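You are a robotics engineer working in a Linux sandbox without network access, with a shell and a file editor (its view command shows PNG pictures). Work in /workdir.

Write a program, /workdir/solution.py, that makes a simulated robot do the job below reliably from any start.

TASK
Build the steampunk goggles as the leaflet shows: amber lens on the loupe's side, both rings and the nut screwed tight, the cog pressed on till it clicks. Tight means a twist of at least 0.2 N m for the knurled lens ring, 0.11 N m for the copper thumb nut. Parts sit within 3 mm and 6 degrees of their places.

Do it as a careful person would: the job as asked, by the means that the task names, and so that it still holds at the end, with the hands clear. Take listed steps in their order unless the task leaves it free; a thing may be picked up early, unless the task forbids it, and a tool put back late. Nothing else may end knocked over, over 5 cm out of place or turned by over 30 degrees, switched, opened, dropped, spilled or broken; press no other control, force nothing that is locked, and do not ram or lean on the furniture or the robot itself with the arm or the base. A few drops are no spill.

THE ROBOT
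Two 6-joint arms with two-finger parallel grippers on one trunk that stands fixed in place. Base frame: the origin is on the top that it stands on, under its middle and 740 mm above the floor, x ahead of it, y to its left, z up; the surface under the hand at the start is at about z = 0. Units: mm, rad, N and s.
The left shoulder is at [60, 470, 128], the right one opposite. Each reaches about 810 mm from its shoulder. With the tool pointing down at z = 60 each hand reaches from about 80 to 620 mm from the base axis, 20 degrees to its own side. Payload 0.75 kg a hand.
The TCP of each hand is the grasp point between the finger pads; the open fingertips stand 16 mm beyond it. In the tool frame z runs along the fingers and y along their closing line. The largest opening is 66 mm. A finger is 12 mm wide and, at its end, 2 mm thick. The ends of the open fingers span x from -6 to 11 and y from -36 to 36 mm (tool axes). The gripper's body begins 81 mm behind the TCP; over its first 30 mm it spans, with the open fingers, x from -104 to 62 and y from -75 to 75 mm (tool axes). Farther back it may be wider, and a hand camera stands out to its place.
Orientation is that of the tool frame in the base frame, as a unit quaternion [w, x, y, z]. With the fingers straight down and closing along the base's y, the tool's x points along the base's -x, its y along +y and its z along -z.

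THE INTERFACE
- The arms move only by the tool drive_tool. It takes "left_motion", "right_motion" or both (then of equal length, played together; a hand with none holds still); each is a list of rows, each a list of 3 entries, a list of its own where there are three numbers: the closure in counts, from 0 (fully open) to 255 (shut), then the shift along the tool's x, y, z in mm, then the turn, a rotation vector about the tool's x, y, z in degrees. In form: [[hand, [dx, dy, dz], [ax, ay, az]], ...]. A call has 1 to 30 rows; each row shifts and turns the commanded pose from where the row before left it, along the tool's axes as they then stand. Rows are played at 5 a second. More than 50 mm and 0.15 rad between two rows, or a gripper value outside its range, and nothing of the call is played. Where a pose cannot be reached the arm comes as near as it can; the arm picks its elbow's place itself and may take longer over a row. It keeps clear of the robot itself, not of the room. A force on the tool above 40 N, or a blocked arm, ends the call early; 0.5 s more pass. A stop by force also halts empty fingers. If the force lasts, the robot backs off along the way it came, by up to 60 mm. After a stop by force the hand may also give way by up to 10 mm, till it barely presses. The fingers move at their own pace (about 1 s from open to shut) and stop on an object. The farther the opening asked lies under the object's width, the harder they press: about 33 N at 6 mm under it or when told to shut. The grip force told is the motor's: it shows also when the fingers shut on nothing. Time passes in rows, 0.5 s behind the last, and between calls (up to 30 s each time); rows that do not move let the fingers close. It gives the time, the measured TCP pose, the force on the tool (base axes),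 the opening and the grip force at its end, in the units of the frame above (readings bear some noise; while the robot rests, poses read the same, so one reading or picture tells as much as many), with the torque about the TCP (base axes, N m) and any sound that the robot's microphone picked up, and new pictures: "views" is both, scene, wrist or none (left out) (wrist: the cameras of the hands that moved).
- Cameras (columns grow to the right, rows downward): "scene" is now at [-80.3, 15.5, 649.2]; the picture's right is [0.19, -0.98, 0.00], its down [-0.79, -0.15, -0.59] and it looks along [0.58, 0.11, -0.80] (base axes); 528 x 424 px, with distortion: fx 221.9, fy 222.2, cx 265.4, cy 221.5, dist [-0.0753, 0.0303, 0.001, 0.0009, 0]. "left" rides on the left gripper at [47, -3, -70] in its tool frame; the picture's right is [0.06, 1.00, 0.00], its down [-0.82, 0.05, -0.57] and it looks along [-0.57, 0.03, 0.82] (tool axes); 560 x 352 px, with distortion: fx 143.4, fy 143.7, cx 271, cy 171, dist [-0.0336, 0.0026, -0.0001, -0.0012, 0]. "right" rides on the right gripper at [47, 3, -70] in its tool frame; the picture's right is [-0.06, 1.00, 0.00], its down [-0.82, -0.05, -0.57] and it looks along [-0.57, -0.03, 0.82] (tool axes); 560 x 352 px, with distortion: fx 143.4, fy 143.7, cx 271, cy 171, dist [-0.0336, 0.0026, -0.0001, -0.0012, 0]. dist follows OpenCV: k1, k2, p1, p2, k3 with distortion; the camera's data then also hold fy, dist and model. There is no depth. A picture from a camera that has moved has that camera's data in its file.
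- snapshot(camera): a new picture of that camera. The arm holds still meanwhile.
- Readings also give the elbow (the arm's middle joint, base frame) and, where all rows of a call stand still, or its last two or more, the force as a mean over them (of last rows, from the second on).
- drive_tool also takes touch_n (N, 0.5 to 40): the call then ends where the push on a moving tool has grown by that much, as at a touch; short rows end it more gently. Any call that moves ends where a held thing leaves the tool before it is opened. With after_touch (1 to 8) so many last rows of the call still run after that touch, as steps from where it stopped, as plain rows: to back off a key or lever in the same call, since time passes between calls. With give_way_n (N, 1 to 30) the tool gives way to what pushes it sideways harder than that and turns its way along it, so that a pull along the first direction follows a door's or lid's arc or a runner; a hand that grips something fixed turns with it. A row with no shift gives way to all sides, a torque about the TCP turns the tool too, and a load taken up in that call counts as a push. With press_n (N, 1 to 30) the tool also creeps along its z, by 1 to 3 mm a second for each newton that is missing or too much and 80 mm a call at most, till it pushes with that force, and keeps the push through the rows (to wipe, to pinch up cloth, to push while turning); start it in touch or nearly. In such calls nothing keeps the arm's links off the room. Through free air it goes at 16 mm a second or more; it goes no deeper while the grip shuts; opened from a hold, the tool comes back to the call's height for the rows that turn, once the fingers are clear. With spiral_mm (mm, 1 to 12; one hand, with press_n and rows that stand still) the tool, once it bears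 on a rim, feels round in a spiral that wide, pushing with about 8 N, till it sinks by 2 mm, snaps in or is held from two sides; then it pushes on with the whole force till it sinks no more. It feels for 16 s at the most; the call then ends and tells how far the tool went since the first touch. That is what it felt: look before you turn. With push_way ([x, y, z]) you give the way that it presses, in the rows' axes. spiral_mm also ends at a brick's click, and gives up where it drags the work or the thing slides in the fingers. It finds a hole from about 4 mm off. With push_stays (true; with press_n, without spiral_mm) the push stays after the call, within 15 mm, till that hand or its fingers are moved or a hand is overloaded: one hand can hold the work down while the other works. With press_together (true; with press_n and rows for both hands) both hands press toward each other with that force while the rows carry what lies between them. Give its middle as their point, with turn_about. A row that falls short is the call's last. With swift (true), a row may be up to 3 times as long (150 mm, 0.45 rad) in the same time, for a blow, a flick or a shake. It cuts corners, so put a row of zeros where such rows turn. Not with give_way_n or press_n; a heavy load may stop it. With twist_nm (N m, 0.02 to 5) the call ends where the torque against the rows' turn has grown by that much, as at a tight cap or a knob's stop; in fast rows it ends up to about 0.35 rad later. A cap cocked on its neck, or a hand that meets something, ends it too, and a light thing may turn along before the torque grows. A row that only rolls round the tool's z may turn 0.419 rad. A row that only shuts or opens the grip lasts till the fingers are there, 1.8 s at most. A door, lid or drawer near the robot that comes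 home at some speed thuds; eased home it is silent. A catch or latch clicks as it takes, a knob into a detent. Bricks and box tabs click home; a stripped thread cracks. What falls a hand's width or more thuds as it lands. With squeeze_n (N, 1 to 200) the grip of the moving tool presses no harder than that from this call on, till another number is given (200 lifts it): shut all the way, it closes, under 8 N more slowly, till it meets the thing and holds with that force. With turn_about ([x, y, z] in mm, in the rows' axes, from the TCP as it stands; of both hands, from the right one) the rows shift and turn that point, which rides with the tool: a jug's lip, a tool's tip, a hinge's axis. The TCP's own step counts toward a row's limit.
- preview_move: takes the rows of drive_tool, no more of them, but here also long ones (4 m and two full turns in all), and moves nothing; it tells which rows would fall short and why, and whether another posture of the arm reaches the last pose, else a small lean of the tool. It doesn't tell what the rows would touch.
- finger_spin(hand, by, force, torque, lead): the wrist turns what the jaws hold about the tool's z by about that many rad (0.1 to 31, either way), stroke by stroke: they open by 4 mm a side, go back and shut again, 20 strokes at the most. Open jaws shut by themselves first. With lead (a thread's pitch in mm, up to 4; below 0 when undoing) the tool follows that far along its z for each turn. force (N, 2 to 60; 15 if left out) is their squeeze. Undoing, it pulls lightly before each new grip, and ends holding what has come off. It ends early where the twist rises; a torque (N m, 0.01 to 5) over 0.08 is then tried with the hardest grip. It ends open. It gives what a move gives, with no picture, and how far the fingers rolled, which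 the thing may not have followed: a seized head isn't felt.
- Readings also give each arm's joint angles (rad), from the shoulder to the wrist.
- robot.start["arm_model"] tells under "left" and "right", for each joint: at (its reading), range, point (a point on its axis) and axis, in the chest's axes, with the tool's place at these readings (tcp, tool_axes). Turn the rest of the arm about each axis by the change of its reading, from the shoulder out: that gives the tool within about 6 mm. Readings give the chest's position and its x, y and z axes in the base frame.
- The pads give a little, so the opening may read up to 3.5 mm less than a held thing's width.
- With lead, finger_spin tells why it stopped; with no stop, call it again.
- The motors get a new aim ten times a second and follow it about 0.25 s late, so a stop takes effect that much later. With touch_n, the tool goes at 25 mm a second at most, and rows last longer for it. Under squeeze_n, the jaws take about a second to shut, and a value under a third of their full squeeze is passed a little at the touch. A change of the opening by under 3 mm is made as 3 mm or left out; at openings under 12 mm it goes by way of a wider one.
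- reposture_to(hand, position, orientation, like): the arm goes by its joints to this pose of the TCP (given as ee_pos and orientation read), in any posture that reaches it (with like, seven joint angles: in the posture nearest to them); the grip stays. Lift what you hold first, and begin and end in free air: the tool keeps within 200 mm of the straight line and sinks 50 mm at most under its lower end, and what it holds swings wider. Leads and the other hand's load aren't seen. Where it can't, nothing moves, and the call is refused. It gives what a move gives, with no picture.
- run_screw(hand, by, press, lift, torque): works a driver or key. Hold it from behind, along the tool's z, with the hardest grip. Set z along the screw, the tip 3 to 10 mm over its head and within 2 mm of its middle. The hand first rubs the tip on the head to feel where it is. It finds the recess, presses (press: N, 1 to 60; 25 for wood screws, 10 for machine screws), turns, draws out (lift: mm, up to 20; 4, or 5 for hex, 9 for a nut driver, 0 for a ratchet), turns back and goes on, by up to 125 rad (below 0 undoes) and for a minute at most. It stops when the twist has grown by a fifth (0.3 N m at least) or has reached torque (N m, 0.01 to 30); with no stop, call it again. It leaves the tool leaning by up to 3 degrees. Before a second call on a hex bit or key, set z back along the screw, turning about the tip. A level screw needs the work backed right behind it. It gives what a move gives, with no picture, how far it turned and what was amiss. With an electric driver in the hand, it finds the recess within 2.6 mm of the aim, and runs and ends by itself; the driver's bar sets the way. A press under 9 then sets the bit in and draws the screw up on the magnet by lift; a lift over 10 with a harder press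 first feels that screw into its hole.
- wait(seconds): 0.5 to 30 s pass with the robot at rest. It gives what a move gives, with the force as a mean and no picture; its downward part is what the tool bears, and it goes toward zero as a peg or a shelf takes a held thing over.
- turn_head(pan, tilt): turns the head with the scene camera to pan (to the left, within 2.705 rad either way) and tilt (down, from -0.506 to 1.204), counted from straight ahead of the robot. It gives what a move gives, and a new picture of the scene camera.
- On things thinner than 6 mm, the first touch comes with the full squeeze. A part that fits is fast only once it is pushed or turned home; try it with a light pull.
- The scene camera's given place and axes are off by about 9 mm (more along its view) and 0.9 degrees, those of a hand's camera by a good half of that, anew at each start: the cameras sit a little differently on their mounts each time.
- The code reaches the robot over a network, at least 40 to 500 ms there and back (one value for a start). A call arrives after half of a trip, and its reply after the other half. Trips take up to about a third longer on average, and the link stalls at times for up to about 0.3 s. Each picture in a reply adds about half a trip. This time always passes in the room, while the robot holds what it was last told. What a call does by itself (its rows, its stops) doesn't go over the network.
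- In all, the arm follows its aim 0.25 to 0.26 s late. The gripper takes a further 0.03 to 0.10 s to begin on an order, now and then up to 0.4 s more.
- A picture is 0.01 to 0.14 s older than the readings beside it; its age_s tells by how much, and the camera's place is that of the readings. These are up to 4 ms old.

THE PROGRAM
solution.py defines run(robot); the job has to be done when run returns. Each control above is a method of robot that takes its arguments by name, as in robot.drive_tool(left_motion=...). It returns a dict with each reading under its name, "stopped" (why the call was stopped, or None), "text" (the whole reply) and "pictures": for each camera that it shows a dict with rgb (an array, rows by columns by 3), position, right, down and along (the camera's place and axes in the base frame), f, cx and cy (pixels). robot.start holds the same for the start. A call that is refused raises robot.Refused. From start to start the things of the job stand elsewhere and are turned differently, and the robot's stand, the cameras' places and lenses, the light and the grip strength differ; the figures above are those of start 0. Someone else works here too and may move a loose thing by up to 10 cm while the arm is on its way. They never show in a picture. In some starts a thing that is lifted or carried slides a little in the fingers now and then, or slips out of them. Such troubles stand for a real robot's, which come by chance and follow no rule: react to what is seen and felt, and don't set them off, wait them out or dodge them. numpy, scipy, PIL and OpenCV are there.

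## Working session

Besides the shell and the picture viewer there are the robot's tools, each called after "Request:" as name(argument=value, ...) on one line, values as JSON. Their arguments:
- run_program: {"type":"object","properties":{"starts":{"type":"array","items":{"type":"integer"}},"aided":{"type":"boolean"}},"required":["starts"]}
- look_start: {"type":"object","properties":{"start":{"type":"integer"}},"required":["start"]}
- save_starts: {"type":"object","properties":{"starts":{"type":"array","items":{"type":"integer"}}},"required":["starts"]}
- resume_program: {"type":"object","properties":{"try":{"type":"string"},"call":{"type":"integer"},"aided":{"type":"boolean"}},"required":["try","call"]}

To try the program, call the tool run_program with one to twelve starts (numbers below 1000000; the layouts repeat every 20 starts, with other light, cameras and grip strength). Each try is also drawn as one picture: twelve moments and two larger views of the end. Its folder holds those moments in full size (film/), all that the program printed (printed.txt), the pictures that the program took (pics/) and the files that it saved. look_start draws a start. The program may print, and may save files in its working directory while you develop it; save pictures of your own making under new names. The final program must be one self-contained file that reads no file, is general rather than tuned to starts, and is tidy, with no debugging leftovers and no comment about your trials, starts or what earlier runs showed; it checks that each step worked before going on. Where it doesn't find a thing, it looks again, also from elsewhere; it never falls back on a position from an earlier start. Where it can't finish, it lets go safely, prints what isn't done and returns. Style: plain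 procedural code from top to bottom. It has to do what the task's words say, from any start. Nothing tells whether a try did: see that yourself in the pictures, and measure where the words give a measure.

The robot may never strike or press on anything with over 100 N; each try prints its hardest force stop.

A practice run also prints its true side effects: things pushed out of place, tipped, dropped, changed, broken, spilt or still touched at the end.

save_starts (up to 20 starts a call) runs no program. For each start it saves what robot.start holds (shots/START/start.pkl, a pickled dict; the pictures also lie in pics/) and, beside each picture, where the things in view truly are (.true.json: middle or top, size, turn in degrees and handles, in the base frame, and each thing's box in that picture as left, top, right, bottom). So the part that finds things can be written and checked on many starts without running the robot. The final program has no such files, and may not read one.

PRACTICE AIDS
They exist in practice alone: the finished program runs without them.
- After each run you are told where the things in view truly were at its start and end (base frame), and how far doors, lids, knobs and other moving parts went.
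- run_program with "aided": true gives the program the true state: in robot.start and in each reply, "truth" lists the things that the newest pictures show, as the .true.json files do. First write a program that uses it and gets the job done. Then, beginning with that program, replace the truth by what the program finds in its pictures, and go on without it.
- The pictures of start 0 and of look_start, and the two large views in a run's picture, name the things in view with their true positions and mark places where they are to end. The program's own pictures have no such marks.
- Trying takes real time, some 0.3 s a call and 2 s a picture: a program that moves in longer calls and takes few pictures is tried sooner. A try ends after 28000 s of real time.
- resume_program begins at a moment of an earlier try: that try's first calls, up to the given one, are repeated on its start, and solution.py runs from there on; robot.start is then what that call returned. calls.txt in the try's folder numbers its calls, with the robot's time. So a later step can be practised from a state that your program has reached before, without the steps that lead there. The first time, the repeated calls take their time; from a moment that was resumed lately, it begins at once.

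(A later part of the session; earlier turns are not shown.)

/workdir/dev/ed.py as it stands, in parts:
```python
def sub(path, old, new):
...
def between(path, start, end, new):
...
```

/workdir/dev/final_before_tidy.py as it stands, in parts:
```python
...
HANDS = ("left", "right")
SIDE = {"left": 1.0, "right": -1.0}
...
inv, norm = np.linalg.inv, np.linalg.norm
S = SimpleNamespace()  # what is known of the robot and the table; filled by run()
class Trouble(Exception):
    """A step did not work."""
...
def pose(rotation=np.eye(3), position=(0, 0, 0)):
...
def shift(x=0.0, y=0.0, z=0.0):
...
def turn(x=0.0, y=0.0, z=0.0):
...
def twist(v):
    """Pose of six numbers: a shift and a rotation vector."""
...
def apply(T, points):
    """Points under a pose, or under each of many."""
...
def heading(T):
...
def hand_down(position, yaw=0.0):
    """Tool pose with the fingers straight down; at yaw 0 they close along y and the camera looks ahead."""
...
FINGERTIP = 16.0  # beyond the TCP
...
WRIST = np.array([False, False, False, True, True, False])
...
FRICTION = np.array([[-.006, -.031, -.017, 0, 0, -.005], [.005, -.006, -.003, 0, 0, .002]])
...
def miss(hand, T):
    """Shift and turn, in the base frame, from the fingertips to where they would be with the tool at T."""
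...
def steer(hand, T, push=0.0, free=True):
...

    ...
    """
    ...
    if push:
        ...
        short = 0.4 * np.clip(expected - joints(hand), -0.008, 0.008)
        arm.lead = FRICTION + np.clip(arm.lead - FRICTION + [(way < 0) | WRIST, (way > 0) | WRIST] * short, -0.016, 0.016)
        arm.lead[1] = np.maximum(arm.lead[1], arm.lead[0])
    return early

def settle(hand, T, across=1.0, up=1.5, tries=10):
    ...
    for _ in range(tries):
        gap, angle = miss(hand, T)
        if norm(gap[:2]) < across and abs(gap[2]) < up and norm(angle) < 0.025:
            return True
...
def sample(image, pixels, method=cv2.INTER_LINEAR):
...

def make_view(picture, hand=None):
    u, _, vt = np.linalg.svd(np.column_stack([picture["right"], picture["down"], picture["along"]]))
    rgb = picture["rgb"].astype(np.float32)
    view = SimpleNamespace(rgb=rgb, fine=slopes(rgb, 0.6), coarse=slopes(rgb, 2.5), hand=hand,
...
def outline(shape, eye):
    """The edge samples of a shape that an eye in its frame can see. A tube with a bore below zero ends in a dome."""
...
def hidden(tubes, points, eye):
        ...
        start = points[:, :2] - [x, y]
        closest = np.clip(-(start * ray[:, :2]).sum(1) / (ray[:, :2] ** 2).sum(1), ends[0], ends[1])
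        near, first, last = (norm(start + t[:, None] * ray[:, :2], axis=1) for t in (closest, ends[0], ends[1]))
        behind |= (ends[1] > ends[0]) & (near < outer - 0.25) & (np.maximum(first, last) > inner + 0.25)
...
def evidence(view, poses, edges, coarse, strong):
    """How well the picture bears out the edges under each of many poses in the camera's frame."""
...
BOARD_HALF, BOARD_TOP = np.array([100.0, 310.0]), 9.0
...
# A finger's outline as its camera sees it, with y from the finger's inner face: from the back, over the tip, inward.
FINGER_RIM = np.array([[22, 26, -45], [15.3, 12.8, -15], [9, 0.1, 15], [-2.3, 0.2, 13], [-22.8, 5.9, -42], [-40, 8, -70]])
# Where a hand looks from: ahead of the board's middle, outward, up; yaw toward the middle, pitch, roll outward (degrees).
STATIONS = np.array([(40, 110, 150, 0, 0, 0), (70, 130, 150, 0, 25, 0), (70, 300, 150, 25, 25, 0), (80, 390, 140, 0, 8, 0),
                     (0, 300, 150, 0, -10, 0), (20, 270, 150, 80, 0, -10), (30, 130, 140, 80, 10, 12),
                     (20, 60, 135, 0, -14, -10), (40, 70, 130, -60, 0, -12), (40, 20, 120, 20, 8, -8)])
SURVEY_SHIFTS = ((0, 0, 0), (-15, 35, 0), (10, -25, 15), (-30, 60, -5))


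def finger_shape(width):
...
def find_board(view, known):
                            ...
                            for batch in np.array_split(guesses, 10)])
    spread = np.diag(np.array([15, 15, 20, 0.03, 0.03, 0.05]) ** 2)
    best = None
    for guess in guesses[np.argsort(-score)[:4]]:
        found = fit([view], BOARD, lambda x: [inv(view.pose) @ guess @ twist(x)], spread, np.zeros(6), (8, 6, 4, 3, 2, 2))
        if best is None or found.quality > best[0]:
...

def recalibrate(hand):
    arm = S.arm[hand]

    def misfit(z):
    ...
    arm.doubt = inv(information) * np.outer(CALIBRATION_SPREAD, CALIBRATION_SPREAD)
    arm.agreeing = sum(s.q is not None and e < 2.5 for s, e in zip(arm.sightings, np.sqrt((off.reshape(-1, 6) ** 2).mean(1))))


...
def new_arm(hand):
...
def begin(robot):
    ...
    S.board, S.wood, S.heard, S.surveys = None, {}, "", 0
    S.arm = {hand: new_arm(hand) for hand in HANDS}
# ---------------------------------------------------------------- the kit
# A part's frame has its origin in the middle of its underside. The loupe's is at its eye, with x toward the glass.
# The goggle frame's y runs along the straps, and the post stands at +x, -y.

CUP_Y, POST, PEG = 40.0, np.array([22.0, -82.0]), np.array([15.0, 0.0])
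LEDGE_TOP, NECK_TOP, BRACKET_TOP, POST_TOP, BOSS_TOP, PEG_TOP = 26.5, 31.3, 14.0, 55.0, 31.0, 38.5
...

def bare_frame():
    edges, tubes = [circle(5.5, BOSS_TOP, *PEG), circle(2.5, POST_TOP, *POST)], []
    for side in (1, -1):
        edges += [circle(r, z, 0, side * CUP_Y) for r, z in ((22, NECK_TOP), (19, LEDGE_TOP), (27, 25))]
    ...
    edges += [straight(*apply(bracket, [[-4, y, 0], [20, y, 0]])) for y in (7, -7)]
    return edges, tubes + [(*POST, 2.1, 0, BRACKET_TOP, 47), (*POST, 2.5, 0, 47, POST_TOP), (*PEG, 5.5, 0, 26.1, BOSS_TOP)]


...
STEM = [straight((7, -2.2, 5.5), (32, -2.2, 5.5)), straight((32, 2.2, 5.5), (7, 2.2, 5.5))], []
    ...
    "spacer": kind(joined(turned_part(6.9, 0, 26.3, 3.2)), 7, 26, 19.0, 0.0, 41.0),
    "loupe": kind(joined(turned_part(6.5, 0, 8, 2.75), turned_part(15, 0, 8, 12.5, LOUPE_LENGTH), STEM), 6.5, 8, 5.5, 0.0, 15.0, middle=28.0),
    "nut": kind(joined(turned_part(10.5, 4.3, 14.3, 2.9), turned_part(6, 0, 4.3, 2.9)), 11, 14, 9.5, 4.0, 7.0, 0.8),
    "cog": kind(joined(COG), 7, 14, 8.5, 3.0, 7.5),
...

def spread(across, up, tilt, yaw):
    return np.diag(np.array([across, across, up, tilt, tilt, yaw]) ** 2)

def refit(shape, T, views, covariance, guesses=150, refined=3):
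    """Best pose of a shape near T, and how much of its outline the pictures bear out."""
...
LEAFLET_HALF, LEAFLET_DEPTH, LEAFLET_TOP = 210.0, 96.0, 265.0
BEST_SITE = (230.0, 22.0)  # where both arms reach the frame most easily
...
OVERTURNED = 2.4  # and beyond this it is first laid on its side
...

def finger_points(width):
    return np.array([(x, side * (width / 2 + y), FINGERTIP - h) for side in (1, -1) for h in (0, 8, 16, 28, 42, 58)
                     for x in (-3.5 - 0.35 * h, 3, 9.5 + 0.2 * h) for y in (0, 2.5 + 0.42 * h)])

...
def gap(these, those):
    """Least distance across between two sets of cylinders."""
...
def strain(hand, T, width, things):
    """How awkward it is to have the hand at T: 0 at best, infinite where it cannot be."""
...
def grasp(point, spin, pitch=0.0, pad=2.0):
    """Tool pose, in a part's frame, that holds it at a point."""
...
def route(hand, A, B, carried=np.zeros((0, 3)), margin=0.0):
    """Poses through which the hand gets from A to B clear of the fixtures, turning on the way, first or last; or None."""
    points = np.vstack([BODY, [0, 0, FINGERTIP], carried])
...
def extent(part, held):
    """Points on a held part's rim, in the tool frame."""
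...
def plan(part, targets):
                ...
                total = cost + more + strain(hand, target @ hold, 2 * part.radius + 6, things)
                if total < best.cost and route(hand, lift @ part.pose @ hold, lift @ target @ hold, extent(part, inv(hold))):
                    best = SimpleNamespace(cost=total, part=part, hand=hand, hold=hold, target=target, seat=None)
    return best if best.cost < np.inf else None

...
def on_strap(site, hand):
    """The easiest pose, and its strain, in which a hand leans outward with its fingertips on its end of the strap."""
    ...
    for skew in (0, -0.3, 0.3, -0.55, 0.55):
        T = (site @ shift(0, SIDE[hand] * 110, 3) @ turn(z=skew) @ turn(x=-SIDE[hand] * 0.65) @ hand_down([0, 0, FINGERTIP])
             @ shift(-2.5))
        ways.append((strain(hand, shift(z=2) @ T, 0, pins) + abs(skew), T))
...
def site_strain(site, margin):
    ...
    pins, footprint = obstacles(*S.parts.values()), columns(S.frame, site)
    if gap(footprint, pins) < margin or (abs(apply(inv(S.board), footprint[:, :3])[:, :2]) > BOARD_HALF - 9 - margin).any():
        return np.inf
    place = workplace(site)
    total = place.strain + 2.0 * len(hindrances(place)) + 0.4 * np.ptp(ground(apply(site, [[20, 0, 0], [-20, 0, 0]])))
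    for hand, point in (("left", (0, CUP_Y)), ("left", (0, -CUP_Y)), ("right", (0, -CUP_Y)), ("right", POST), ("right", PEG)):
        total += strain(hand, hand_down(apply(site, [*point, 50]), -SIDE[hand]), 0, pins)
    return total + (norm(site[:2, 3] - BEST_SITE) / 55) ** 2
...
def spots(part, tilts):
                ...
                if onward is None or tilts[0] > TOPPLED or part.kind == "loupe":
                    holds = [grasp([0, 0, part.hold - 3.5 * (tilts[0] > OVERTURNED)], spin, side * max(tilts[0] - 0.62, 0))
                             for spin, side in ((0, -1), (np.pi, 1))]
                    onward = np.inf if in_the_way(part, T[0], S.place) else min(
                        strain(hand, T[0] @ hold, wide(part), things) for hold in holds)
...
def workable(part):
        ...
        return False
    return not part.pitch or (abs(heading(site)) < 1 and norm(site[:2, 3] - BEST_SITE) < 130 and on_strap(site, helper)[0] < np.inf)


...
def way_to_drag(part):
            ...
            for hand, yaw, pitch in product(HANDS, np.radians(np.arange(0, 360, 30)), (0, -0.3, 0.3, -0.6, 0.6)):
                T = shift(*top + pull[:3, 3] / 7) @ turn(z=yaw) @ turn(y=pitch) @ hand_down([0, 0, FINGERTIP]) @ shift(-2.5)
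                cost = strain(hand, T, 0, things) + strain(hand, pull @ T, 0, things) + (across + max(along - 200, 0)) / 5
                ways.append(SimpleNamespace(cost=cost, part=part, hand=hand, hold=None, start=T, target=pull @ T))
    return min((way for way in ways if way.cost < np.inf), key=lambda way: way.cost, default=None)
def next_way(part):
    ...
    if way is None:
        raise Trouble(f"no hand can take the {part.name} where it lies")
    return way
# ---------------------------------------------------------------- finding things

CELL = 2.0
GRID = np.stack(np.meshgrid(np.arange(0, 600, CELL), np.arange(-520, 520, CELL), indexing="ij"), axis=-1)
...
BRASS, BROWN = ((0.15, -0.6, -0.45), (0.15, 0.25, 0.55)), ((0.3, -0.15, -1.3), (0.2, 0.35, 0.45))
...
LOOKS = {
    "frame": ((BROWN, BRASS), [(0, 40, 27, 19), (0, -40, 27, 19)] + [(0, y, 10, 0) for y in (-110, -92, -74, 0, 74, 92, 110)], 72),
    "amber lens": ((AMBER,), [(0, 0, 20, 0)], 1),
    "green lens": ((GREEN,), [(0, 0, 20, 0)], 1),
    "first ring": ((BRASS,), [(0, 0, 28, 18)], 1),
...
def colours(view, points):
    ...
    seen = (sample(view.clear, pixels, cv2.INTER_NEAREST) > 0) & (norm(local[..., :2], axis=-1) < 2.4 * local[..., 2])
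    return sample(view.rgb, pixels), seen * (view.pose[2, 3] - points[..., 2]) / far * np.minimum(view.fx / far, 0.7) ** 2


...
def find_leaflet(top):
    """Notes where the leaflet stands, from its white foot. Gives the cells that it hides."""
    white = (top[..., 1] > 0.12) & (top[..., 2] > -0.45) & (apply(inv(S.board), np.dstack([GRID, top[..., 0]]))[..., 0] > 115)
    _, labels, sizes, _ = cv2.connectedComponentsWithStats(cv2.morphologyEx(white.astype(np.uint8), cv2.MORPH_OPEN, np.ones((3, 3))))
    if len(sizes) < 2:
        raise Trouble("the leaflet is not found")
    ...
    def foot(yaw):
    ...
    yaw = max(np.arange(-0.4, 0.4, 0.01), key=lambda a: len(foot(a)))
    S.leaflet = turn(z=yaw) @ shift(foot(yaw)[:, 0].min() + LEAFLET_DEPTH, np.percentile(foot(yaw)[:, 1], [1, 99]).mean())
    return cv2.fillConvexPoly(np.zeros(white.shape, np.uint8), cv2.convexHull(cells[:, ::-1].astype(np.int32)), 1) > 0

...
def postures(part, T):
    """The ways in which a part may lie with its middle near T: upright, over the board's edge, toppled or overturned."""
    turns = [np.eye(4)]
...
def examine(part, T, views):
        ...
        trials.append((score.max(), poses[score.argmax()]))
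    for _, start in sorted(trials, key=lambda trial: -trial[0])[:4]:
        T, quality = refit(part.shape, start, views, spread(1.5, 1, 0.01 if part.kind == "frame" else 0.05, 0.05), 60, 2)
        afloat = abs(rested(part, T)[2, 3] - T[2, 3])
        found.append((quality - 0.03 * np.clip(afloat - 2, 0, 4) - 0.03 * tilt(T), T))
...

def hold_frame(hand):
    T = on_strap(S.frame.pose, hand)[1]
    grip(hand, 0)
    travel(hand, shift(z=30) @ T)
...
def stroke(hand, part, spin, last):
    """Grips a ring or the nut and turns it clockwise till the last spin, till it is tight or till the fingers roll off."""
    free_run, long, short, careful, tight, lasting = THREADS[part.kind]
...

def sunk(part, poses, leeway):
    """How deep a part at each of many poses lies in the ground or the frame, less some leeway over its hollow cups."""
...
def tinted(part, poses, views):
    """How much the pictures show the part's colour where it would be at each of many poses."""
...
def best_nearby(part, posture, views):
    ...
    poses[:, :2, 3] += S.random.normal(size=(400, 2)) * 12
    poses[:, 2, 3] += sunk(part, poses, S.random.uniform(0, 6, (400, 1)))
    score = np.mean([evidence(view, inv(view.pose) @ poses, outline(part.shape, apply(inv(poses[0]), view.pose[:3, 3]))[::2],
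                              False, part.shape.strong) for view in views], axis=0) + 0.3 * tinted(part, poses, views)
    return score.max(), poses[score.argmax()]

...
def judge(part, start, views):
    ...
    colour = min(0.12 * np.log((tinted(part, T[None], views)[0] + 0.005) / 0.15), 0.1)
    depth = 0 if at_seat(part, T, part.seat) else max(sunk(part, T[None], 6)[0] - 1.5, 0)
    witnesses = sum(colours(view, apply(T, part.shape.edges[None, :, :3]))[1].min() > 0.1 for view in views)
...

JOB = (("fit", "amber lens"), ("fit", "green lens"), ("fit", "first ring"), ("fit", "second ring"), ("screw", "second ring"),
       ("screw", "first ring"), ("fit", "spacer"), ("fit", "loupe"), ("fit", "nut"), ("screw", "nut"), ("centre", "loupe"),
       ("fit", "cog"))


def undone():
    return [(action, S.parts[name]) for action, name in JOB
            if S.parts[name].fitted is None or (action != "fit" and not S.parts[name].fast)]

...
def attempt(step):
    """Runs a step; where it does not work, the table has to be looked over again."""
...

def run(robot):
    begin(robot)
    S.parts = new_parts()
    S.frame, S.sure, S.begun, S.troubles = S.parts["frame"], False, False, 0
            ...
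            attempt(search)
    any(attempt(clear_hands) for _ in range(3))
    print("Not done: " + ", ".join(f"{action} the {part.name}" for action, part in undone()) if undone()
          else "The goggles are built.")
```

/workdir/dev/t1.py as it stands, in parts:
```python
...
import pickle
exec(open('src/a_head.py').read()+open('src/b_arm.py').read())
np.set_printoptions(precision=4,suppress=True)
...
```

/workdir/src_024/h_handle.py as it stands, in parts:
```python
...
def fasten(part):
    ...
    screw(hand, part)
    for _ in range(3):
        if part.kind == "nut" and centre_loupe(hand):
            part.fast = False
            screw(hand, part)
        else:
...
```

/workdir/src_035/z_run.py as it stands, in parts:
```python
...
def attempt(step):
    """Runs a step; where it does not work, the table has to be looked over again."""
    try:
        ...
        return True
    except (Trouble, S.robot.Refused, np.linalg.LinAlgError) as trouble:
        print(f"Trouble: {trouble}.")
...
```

```bash
cd /workdir && cat > dev/tmp.py <<'EOF'
import sys; sys.path.insert(0, 'dev')
from ed import *
# b_arm
sub('b_arm.py', '''        arm.lead = FRICTION + np.clip(arm.lead - FRICTION + [(way < 0) | WRIST, (way > 0) | WRIST] * short, -0.016, 0.016)
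''', '''        learnt = arm.lead - FRICTION + [(way < 0) | WRIST, (way > 0) | WRIST] * short
        arm.lead = FRICTION + np.clip(learnt, -0.016, 0.016)
''')
sub('b_arm.py', '''        gap, angle = miss(hand, T)
        if norm(gap[:2]) < across and abs(gap[2]) < up and''', '''        off, angle = miss(hand, T)
        if norm(off[:2]) < across and abs(off[2]) < up and''')
# c_edges
sub('c_edges.py', '''        closest = np.clip(-(start''', '''        nearest = np.clip(-(start''')
sub('c_edges.py', '''for t in (closest, ends[0]''', '''for t in (nearest, ends[0]''')
sub('c_edges.py', '''def make_view(picture, hand=None):
''', '''def make_view(picture, hand=None):
    """A picture with its gradients, its camera and the mask of what it shows clearly."""
''')
# d_calib
between('d_calib.py', 'FINGER_RIM = ', 'SURVEY_SHIFTS', '''FINGER_RIM = np.array([[22, 26, -45], [15.3, 12.8, -15], [9, 0.1, 15], [-2.3, 0.2, 13], [-22.8, 5.9, -42],
                       [-40, 8, -70]])
# Where a hand looks from: ahead of the board's middle, outward, up; yaw inward, pitch, roll outward (degrees).
STATIONS = np.array([(40, 110, 150, 0, 0, 0), (70, 130, 150, 0, 25, 0), (70, 300, 150, 25, 25, 0),
                     (80, 390, 140, 0, 8, 0), (0, 300, 150, 0, -10, 0), (20, 270, 150, 80, 0, -10),
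                     (30, 130, 140, 80, 10, 12), (20, 60, 135, 0, -14, -10), (40, 70, 130, -60, 0, -12),
                     (40, 20, 120, 20, 8, -8)])
''')
sub('d_calib.py', '''    spread = np.diag(np.array([15, 15, 20, 0.03, 0.03, 0.05]) ** 2)
    best = None
''', '''    doubt, reaches = np.diag(np.array([15, 15, 20, 0.03, 0.03, 0.05]) ** 2), (8, 6, 4, 3, 2, 2)
    best = None
''')
sub('d_calib.py', 'twist(x)], spread, np.zeros(6), (8, 6, 4, 3, 2, 2))', 'twist(x)], doubt, np.zeros(6), reaches)')
sub('d_calib.py', '''    arm.agreeing = sum(s.q is not None and e < 2.5 for s, e in zip(arm.sightings, np.sqrt((off.reshape(-1, 6) ** 2).mean(1))))
''', '''    errors = np.sqrt((off.reshape(-1, 6) ** 2).mean(1))
    arm.agreeing = sum(s.q is not None and error < 2.5 for s, error in zip(arm.sightings, errors))
''')
sub('d_calib.py', '''def recalibrate(hand):
''', '''def recalibrate(hand):
    """Fits an arm's calibration to all its sightings; those that disagree count less."""
''')
sub('d_calib.py', '''    S.arm = {hand: new_arm(hand) for hand in HANDS}
''', '''    S.arm = {hand: new_arm(hand) for hand in HANDS}


''')
# e_shapes
sub('e_shapes.py', '''    return edges, tubes + [(*POST, 2.1, 0, BRACKET_TOP, 47), (*POST, 2.5, 0, 47, POST_TOP), (*PEG, 5.5, 0, 26.1, BOSS_TOP)]
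''', '''    tubes += [(*POST, 2.1, 0, BRACKET_TOP, 47), (*POST, 2.5, 0, 47, POST_TOP), (*PEG, 5.5, 0, 26.1, BOSS_TOP)]
    return edges, tubes
''')
sub('e_shapes.py', '''def bare_frame():
''', '''def bare_frame():
    """Edges and tubes of the frame with nothing on it: cups, straps, buckles, the post on its bracket, the boss."""
''')
sub('e_shapes.py', 'LOUPE_LENGTH), STEM), 6.5, 8, 5.5, 0.0, 15.0, middle=28.0),', 'LOUPE_LENGTH), STEM),\n                  6.5, 8, 5.5, 0.0, 15.0, middle=28.0),')
sub('e_shapes.py', '''def spread(across, up, tilt, yaw):
    return np.diag(np.array([across, across, up, tilt, tilt, yaw]) ** 2)''', '''def spread(across, up, tipped, yaw):
    return np.diag(np.array([across, across, up, tipped, tipped, yaw]) ** 2)''')
# f_room
between('f_room.py', 'BODY = ', '\n\ndef finger_points', '''# The outline of the gripper's body and camera in the tool frame, each point with the z at which it begins.
BODY_RIM = ((-104, 0, -90), (-104, 25, -90), (-104, -25, -90), (62, 22, -58), (62, -22, -58), (30, 75, -81),
            (30, -75, -81), (-30, 75, -81), (-30, -75, -81), (0, 75, -60), (0, -75, -60), (-60, 0, -81), (62, 0, -58))
BODY = np.array([(x, y, z) for x, y, near in BODY_RIM for z in (near, -125)])
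''')
sub('f_room.py', '"""Poses through which the hand gets from A to B clear of the fixtures, turning on the way, first or last; or None."""',
    '"""Poses that lead the hand from A to B clear of the fixtures, turning on the way, first or last; or None."""')
sub('f_room.py', '''                if total < best.cost and route(hand, lift @ part.pose @ hold, lift @ target @ hold, extent(part, inv(hold))):
''', '''                if total < best.cost and route(hand, lift @ part.pose @ hold, lift @ target @ hold,
                                               extent(part, inv(hold))):
''')
sub('f_room.py', '''turn(x=-SIDE[hand] * 0.65) @ hand_down([0, 0, FINGERTIP])
             @ shift(-2.5))''', '''turn(x=-SIDE[hand] * 0.65)
             @ hand_down([0, 0, FINGERTIP]) @ shift(-2.5))''')
sub('f_room.py', '''    if gap(footprint, pins) < margin or (abs(apply(inv(S.board), footprint[:, :3])[:, :2]) > BOARD_HALF - 9 - margin).any():
''', '''    overhangs = (abs(apply(inv(S.board), footprint[:, :3])[:, :2]) > BOARD_HALF - 9 - margin).any()
    if gap(footprint, pins) < margin or overhangs:
''')
sub('f_room.py', '''("right", (0, -CUP_Y)), ("right", POST), ("right", PEG)):''', '''("right", (0, -CUP_Y)), ("right", POST),
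                        ("right", PEG)):''')
sub('f_room.py', '''                    holds = [grasp([0, 0, part.hold - 3.5 * (tilts[0] > OVERTURNED)], spin, side * max(tilts[0] - 0.62, 0))
                             for spin, side in ((0, -1), (np.pi, 1))]
''', '''                    point, pitch = [0, 0, part.hold - 3.5 * (tilts[0] > OVERTURNED)], max(tilts[0] - 0.62, 0)
                    holds = [grasp(point, spin, side * pitch) for spin, side in ((0, -1), (np.pi, 1))]
''')
sub('f_room.py', '''    return not part.pitch or (abs(heading(site)) < 1 and norm(site[:2, 3] - BEST_SITE) < 130 and on_strap(site, helper)[0] < np.inf)
''', '''    between_hands = abs(heading(site)) < 1 and norm(site[:2, 3] - BEST_SITE) < 130
    return not part.pitch or (between_hands and on_strap(site, helper)[0] < np.inf)
''')
sub('f_room.py', '''                T = shift(*top + pull[:3, 3] / 7) @ turn(z=yaw) @ turn(y=pitch) @ hand_down([0, 0, FINGERTIP]) @ shift(-2.5)
                cost = strain(hand, T, 0, things) + strain(hand, pull @ T, 0, things) + (across + max(along - 200, 0)) / 5
''', '''                T = (shift(*top + pull[:3, 3] / 7) @ turn(z=yaw) @ turn(y=pitch) @ hand_down([0, 0, FINGERTIP])
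                     @ shift(-2.5))
                remote = (across + max(along - 200, 0)) / 5
                cost = strain(hand, T, 0, things) + strain(hand, pull @ T, 0, things) + remote
''')
sub('f_room.py', '''        raise Trouble(f"no hand can take the {part.name} where it lies")
    return way
''', '''        raise Trouble(f"no hand can take the {part.name} where it lies")
    return way


''')
# g_find
sub('g_find.py', '''    "frame": ((BROWN, BRASS), [(0, 40, 27, 19), (0, -40, 27, 19)] + [(0, y, 10, 0) for y in (-110, -92, -74, 0, 74, 92, 110)], 72),
''', '''    "frame": ((BROWN, BRASS), [(0, 40, 27, 19), (0, -40, 27, 19)]
              + [(0, y, 10, 0) for y in (-110, -92, -74, 0, 74, 92, 110)], 72),
''')
sub('g_find.py', '''    return sample(view.rgb, pixels), seen * (view.pose[2, 3] - points[..., 2]) / far * np.minimum(view.fx / far, 0.7) ** 2
''', '''    sharpness = seen * (view.pose[2, 3] - points[..., 2]) / far * np.minimum(view.fx / far, 0.7) ** 2
    return sample(view.rgb, pixels), sharpness
''')
between('g_find.py', '    white = (top[..., 1] > 0.12)', '    if len(sizes) < 2', '''    behind_board = apply(inv(S.board), np.dstack([GRID, top[..., 0]]))[..., 0] > 115
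    white = ((top[..., 1] > 0.12) & (top[..., 2] > -0.45) & behind_board).astype(np.uint8)
    _, labels, sizes, _ = cv2.connectedComponentsWithStats(cv2.morphologyEx(white, cv2.MORPH_OPEN, np.ones((3, 3))))
''')
sub('g_find.py', '''    S.leaflet = turn(z=yaw) @ shift(foot(yaw)[:, 0].min() + LEAFLET_DEPTH, np.percentile(foot(yaw)[:, 1], [1, 99]).mean())
''', '''    ahead, across = foot(yaw).T
    S.leaflet = turn(z=yaw) @ shift(ahead.min() + LEAFLET_DEPTH, np.percentile(across, [1, 99]).mean())
''')
sub('g_find.py', '"""The ways in which a part may lie with its middle near T: upright, over the board\'s edge, toppled or overturned."""',
    '"""How a part may lie with its middle near T: upright, over the board\'s edge, toppled or overturned."""')
sub('g_find.py', '''    for _, start in sorted(trials, key=lambda trial: -trial[0])[:4]:
        T, quality = refit(part.shape, start, views, spread(1.5, 1, 0.01 if part.kind == "frame" else 0.05, 0.05), 60, 2)
''', '''    doubt = spread(1.5, 1, 0.01 if part.kind == "frame" else 0.05, 0.05)
    for _, start in sorted(trials, key=lambda trial: -trial[0])[:4]:
        T, quality = refit(part.shape, start, views, doubt, 60, 2)
''')
# h_handle
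sub('h_handle.py', '"""Grips a ring or the nut and turns it clockwise till the last spin, till it is tight or till the fingers roll off."""',
    '"""Grips a ring or the nut and turns it clockwise to the last spin, or till it is tight or the fingers roll off."""')
sub('h_handle.py', '''def hold_frame(hand):
''', '''def hold_frame(hand):
    """Holds the frame down with the shut fingertips on the end of its strap."""
''')
# i_fallen
sub('i_fallen.py', 'def sunk(part, poses, leeway):', 'def embedded(part, poses, leeway):')
sub('i_fallen.py', '+= sunk(part, poses,', '+= embedded(part, poses,')
sub('i_fallen.py', 'max(sunk(part, T[None], 6)', 'max(embedded(part, T[None], 6)')
between('i_fallen.py', '    score = np.mean([evidence(view', '    return score.max()', '''    outlines = [outline(part.shape, apply(inv(poses[0]), view.pose[:3, 3]))[::2] for view in views]
    score = np.mean([evidence(view, inv(view.pose) @ poses, edges, False, part.shape.strong)
                     for view, edges in zip(views, outlines)], axis=0) + 0.3 * tinted(part, poses, views)
''')
# z_run
between('z_run.py', 'JOB = ', '\n\ndef undone', '''JOB = (("fit", "amber lens"), ("fit", "green lens"), ("fit", "first ring"), ("fit", "second ring"),
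       ("screw", "second ring"), ("screw", "first ring"), ("fit", "spacer"), ("fit", "loupe"), ("fit", "nut"),
       ("screw", "nut"), ("centre", "loupe"), ("fit", "cog"))
''')
sub('z_run.py', '''    any(attempt(clear_hands) for _ in range(3))
''', '''    for _ in range(3):
        if attempt(clear_hands):
            break
''')
sub('z_run.py', '''def run(robot):
''', '''def run(robot):
    """Looks the table over and works through the job, looking again whenever a step has not worked."""
''')
EOF
python3 dev/tmp.py && dev/build.sh final && awk 'length > 120 {print FNR": "$0}' solution.py; diff dev/final_before_tidy.py solution.py | grep -c '^[<>]'; grep -n -B2 '^# ------' solution.py | grep -v '^[0-9]*-$' | grep -v '^--$'; grep -n "sunk(" dev/*.py | grep -v final_before | head; sed -n '/^def see_held/,/^def see_frame/p;/^def press/,/^def check_seated/p;/^def drag/,/^# ---/p;/^def stroke/,/^def middle_spin/p;/^def travel(/,/^def look(/p' solution.py
```

```text
126
25:# ---------------------------------------------------------------- poses
92:# ---------------------------------------------------------------- the arms
325:# ---------------------------------------------------------------- pictures and edges
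531:# ---------------------------------------------------------------- calibration against the board
695:# ---------------------------------------------------------------- the kit
799:# ---------------------------------------------------------------- room for the hand, and the choice of a grasp
970:# ---------------------------------------------------------------- where to work, and where to put things aside
1146:# ---------------------------------------------------------------- finding things
1382:# ---------------------------------------------------------------- taking and placing
1638:# ---------------------------------------------------------------- screwing
1771:# ---------------------------------------------------------------- the loupe's swing
1830:# ---------------------------------------------------------------- parts that have fallen, or were not found
1952:# ---------------------------------------------------------------- the job
dev/tmp.py:136:sub('i_fallen.py', 'def sunk(part, poses, leeway):', 'def embedded(part, poses, leeway):')
dev/tmp.py:137:sub('i_fallen.py', '+= sunk(part, poses,', '+= embedded(part, poses,')
dev/tmp.py:138:sub('i_fallen.py', 'max(sunk(part, T[None], 6)', 'max(embedded(part, T[None], 6)')
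def travel(hand, T):
    """Goes to T over whatever is in the way."""
    arm, here, other = S.arm[hand], tool(hand), HANDS[hand == "left"]
    if abs(tool(other)[1, 3]) < 400 and not S.arm[other].pressing:
        park(other)
    carried = extent(arm.holding, arm.held) if arm.holding else np.zeros((0, 3))
    points = np.vstack([carried, finger_points(opening(hand)), BODY])
    height = travel_height(here[:3, 3], T[:3, 3], np.vstack([points @ here[:3, :3].T, points @ T[:3, :3].T]))
    start, end = (shift(z=max(height - P[2, 3], 0)) @ P for P in (here, T))
    if here[2, 3] < height - 3:
        move(hand, start)
    if arm.adrift:
        anchor(hand)
    way = route(hand, start, end, carried) or route(hand, start, end, carried, -10)
    if way is None:
        raise Trouble(f"the {hand} hand has no clear way")
    for through in way:
        move(hand, through)
    if T[2, 3] < height - 3:
        move(hand, T)


def look(hand):
def see_held(hand, view):
    """Measures whether the part has slid down in the fingers, and masks it in the picture.

    The shiny cog shows too little of its outline for that.
    """
    check_held(hand)
    arm = S.arm[hand]
    part, camera, pads = arm.holding, inv(mount(hand)), shift(2, 0, FINGERTIP - BITE)
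    down = unit(-view.tool[2, :3] * [1, 0, 1])
    doubt = np.diag(np.square([0.6, 0.3, 0.4, 0.01, 0.08 if part is S.frame else 0.01, 0.05]))

    def slid(length, x):
        return shift(*down * length) @ pads @ twist(x) @ inv(pads) @ arm.gripped
    best = 0.2
    for length in () if part.kind == "cog" else (0, 3, 4.5, 6):
        found = locate([view], part.shape, lambda x: [camera @ slid(length, x)], doubt, 60, 1)
        if found.surprise < 20 and found.quality * (0.75 if length else 1) > best:
            best, arm.held = found.quality * (0.75 if length else 1), slid(length, found.x)
    if norm((arm.held - arm.gripped)[:3, 3]) > 2.5:
        arm.gripped = arm.held
    pixels = project(view, apply(camera @ arm.held, part.shape.edges[:, :3]))
    cover(view, cv2.convexHull(pixels.clip(-2000, 2000).astype(np.float32))[:, 0], 3)


def see_frame(hand, hidden_by_hand=False):
def press(hand):
    """Pushes the cog onto its peg, harder and harder, till it clicks."""
    T = tool(hand)
    for push in range(7, 30, 3):
        clicked = "snap" in S.heard or "click" in S.heard
        if steer(hand, shift(z=tool(hand)[2, 3] - T[2, 3]) @ T, push, free=False) or clicked:
            break
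    if "snap" not in S.heard and "click" not in S.heard:
        raise Trouble("the cog does not click onto its peg")


def check_seated(hand, part):
def drag(way):
    """Draws a part along under the shut fingertips."""
    hand = way.hand
    grip(hand, 0)
    travel(hand, shift(z=20) @ way.start)
    settle(hand, shift(z=10) @ way.start, 1.5)
    lower(hand, shift(z=-14) @ way.start, 3)
    for share in np.linspace(0.1, 1, 10):
        T = shift(*share * (way.target - way.start)[:3, 3]) @ way.start
        if steer(hand, shift(z=tool(hand)[2, 3] - T[2, 3]) @ T, 3, free=False):
            break
    lift_off(hand)
    S.sure = False


# ---------------------------------------------------------------- screwing
def stroke(hand, part, spin, last):
    """Grips a ring or the nut and turns it clockwise to the last spin, or till it is tight or the fingers roll off."""
    free_run, long, short, careful, tight, lasting = THREADS[part.kind]
    grip_round(hand, part, spin)
    width, rolled = opening(hand), False
    while spin > last + 0.05 and not part.fast and not rolled:
        step = careful if (growth(part)[-2:] > 0.075).any() else long if part.turned + long <= free_run + 0.5 else short
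        step = min(step, spin - last)
        spin, part.turned = spin - step, part.turned + step
        twist_to(hand, part, spin, 3)
        part.twists.append(roll_torque(hand))
        rolled = opening(hand) < width - 1.2 or norm(miss(hand, round_part(part, 0, spin))[0][:2]) > 4
        part.slips += rolled and part.turned > free_run and growth(part)[-4:].max() > 0.075
        part.fast = growth(part)[-1] > tight or (growth(part)[-10:] > lasting).sum() >= 6 or part.slips >= 2
    note_turn(part)


def middle_spin(hand, part):
```

```bash
cd /workdir && cat > dev/tmp.py <<'EOF'
import sys; sys.path.insert(0, 'dev')
from ed import *
sub('z_run.py', 'except (Trouble, S.robot.Refused, np.linalg.LinAlgError) as trouble:', 'except (Trouble, S.robot.Refused, ValueError, cv2.error) as trouble:')
sub('z_run.py', '"""Runs a step; where it does not work, the table has to be looked over again."""', '"""Runs a step; where it does not work, or a picture cannot be made sense of, the table is looked over again."""')
EOF
python3 dev/tmp.py && dev/build.sh dev && (time python3 dev/p15.py 100 101 102 103 2>&1 | tail -12); dev/build.sh final; awk 'length > 120 {print FNR": "$0}' solution.py; python3 -c "
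import numpy as np; print(issubclass(np.linalg.LinAlgError, ValueError))"; rm -rf src_037; cp -r src src_037; tail -92 solution.py
```

```text
100 fra.l4.6->(228,60,0,t0.0) amb.l3.8p0.4 gre.r2.9p0.2 fir.l0.1 sec.l1.2p0.2 [1.8] [1.9] spa.r3.2->(281,9,-45,t1.6) spa.r4.8p0.6->(290,37,90,t0.2) spa.l0.3 lou.r2.8p0.2 nut.r0.1 [1.9] cog.r0.7 6
101 fra.r4.5->(254,12,14,t0.0) amb.l1.0 gre.l1.0 fir.l1.6p0.2 sec.l0.5 [1.7] [2.2] spa.l1.7p0.2 lou.r0.6 nut.r4.4p0.6->(350,-2,90,t0.2) nut.r0.2 [2.2] cog.r0.9 4
102 amb.l1.0 gre.r1.2 fir.l0.2 sec.l0.1 [1.9] [2.0] spa.r0.1 lou.r0.8 nut.r0.1 [2.0] cog.r1.0 1
103 fra.l5.6->(293,28,-14,t0.0) amb.l1.0 gre.l1.9 fir.l0.3 sec.l0.5 [2.1] [1.7] spa.r0.1 lou.r1.9p0.2 nut.r0.1 [1.7] cog.r1.0 1
True
        part.sought, S.sure = 0, False
    return bool(way)


# ---------------------------------------------------------------- the job

JOB = (("fit", "amber lens"), ("fit", "green lens"), ("fit", "first ring"), ("fit", "second ring"),
       ("screw", "second ring"), ("screw", "first ring"), ("fit", "spacer"), ("fit", "loupe"), ("fit", "nut"),
       ("screw", "nut"), ("centre", "loupe"), ("fit", "cog"))


def undone():
    return [(action, S.parts[name]) for action, name in JOB
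            if S.parts[name].fitted is None or (action != "fit" and not S.parts[name].fast)]


def search():
    """Looks over the whole table with all cameras, each time from somewhat other places."""
    views = [scene_view()]
    for hand in HANDS:
        grip(hand, OPEN)
        views += survey(hand, SURVEY_SHIFTS[S.surveys % len(SURVEY_SHIFTS)])
        park(hand)
    S.surveys += 1
    for part, places in find_parts(views):
        if part is S.frame:
            raise Trouble("the frame is not found")
        find_fallen(part, places, views)
    S.sure = True


def clear_hands():
    """Puts back what a hand still holds and takes both hands out of the way."""
    for hand in HANDS:
        arm = S.arm[hand]
        if arm.holding and not still_held(hand):
            arm.holding.pose, arm.holding.fallen = tool(hand) @ arm.held, arm.holding is not S.frame
        if arm.holding and still_held(hand):
            set_down(hand, arm.holding.pose)
        elif arm.pressing:
            release_frame(hand)
        elif tool(hand)[2, 3] < 110:
            let_go(hand, opening(hand) + 8)
        arm.holding = None
    for hand in HANDS:
        park(hand)


def work():
    """Does the next thing toward the first step that is not done."""
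    action, part = undone()[0]
    if part.fitted is None and part.last_seen and (part.pose is None or part.sought > 2) and uncover(part):
        return
    if part.pose is None and part.fitted is None:
        raise Trouble(f"the {part.name} is not found")
    way = next_way(part)
    if way:
        (drag if way.hold is None else carry)(way)
    else:
        (fasten if action == "screw" else centre)(part)


def attempt(step):
    """Runs a step; where it does not work, or a picture cannot be made sense of, the table is looked over again."""
    try:
        step()
        return True
    except (Trouble, S.robot.Refused, ValueError, cv2.error) as trouble:
        print(f"Trouble: {trouble}.")
        S.sure, S.troubles = False, S.troubles + 1
        for arm in S.arm.values():
            arm.lead = FRICTION
        return False


def run(robot):
    """Looks the table over and works through the job, looking again whenever a step has not worked."""
    begin(robot)
    S.parts = new_parts()
    S.frame, S.sure, S.begun, S.troubles = S.parts["frame"], False, False, 0
    for _ in range(70):
        if not undone() or S.troubles > 12:
            break
        if S.sure:
            attempt(work)
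        elif attempt(clear_hands):
            attempt(search)
    for _ in range(3):
        if attempt(clear_hands):
            break
    print("Not done: " + ", ".join(f"{action} the {part.name}" for action, part in undone()) if undone()
          else "The goggles are built.")
real	0m13.128s
user	0m13.192s
sys	0m0.058s
```

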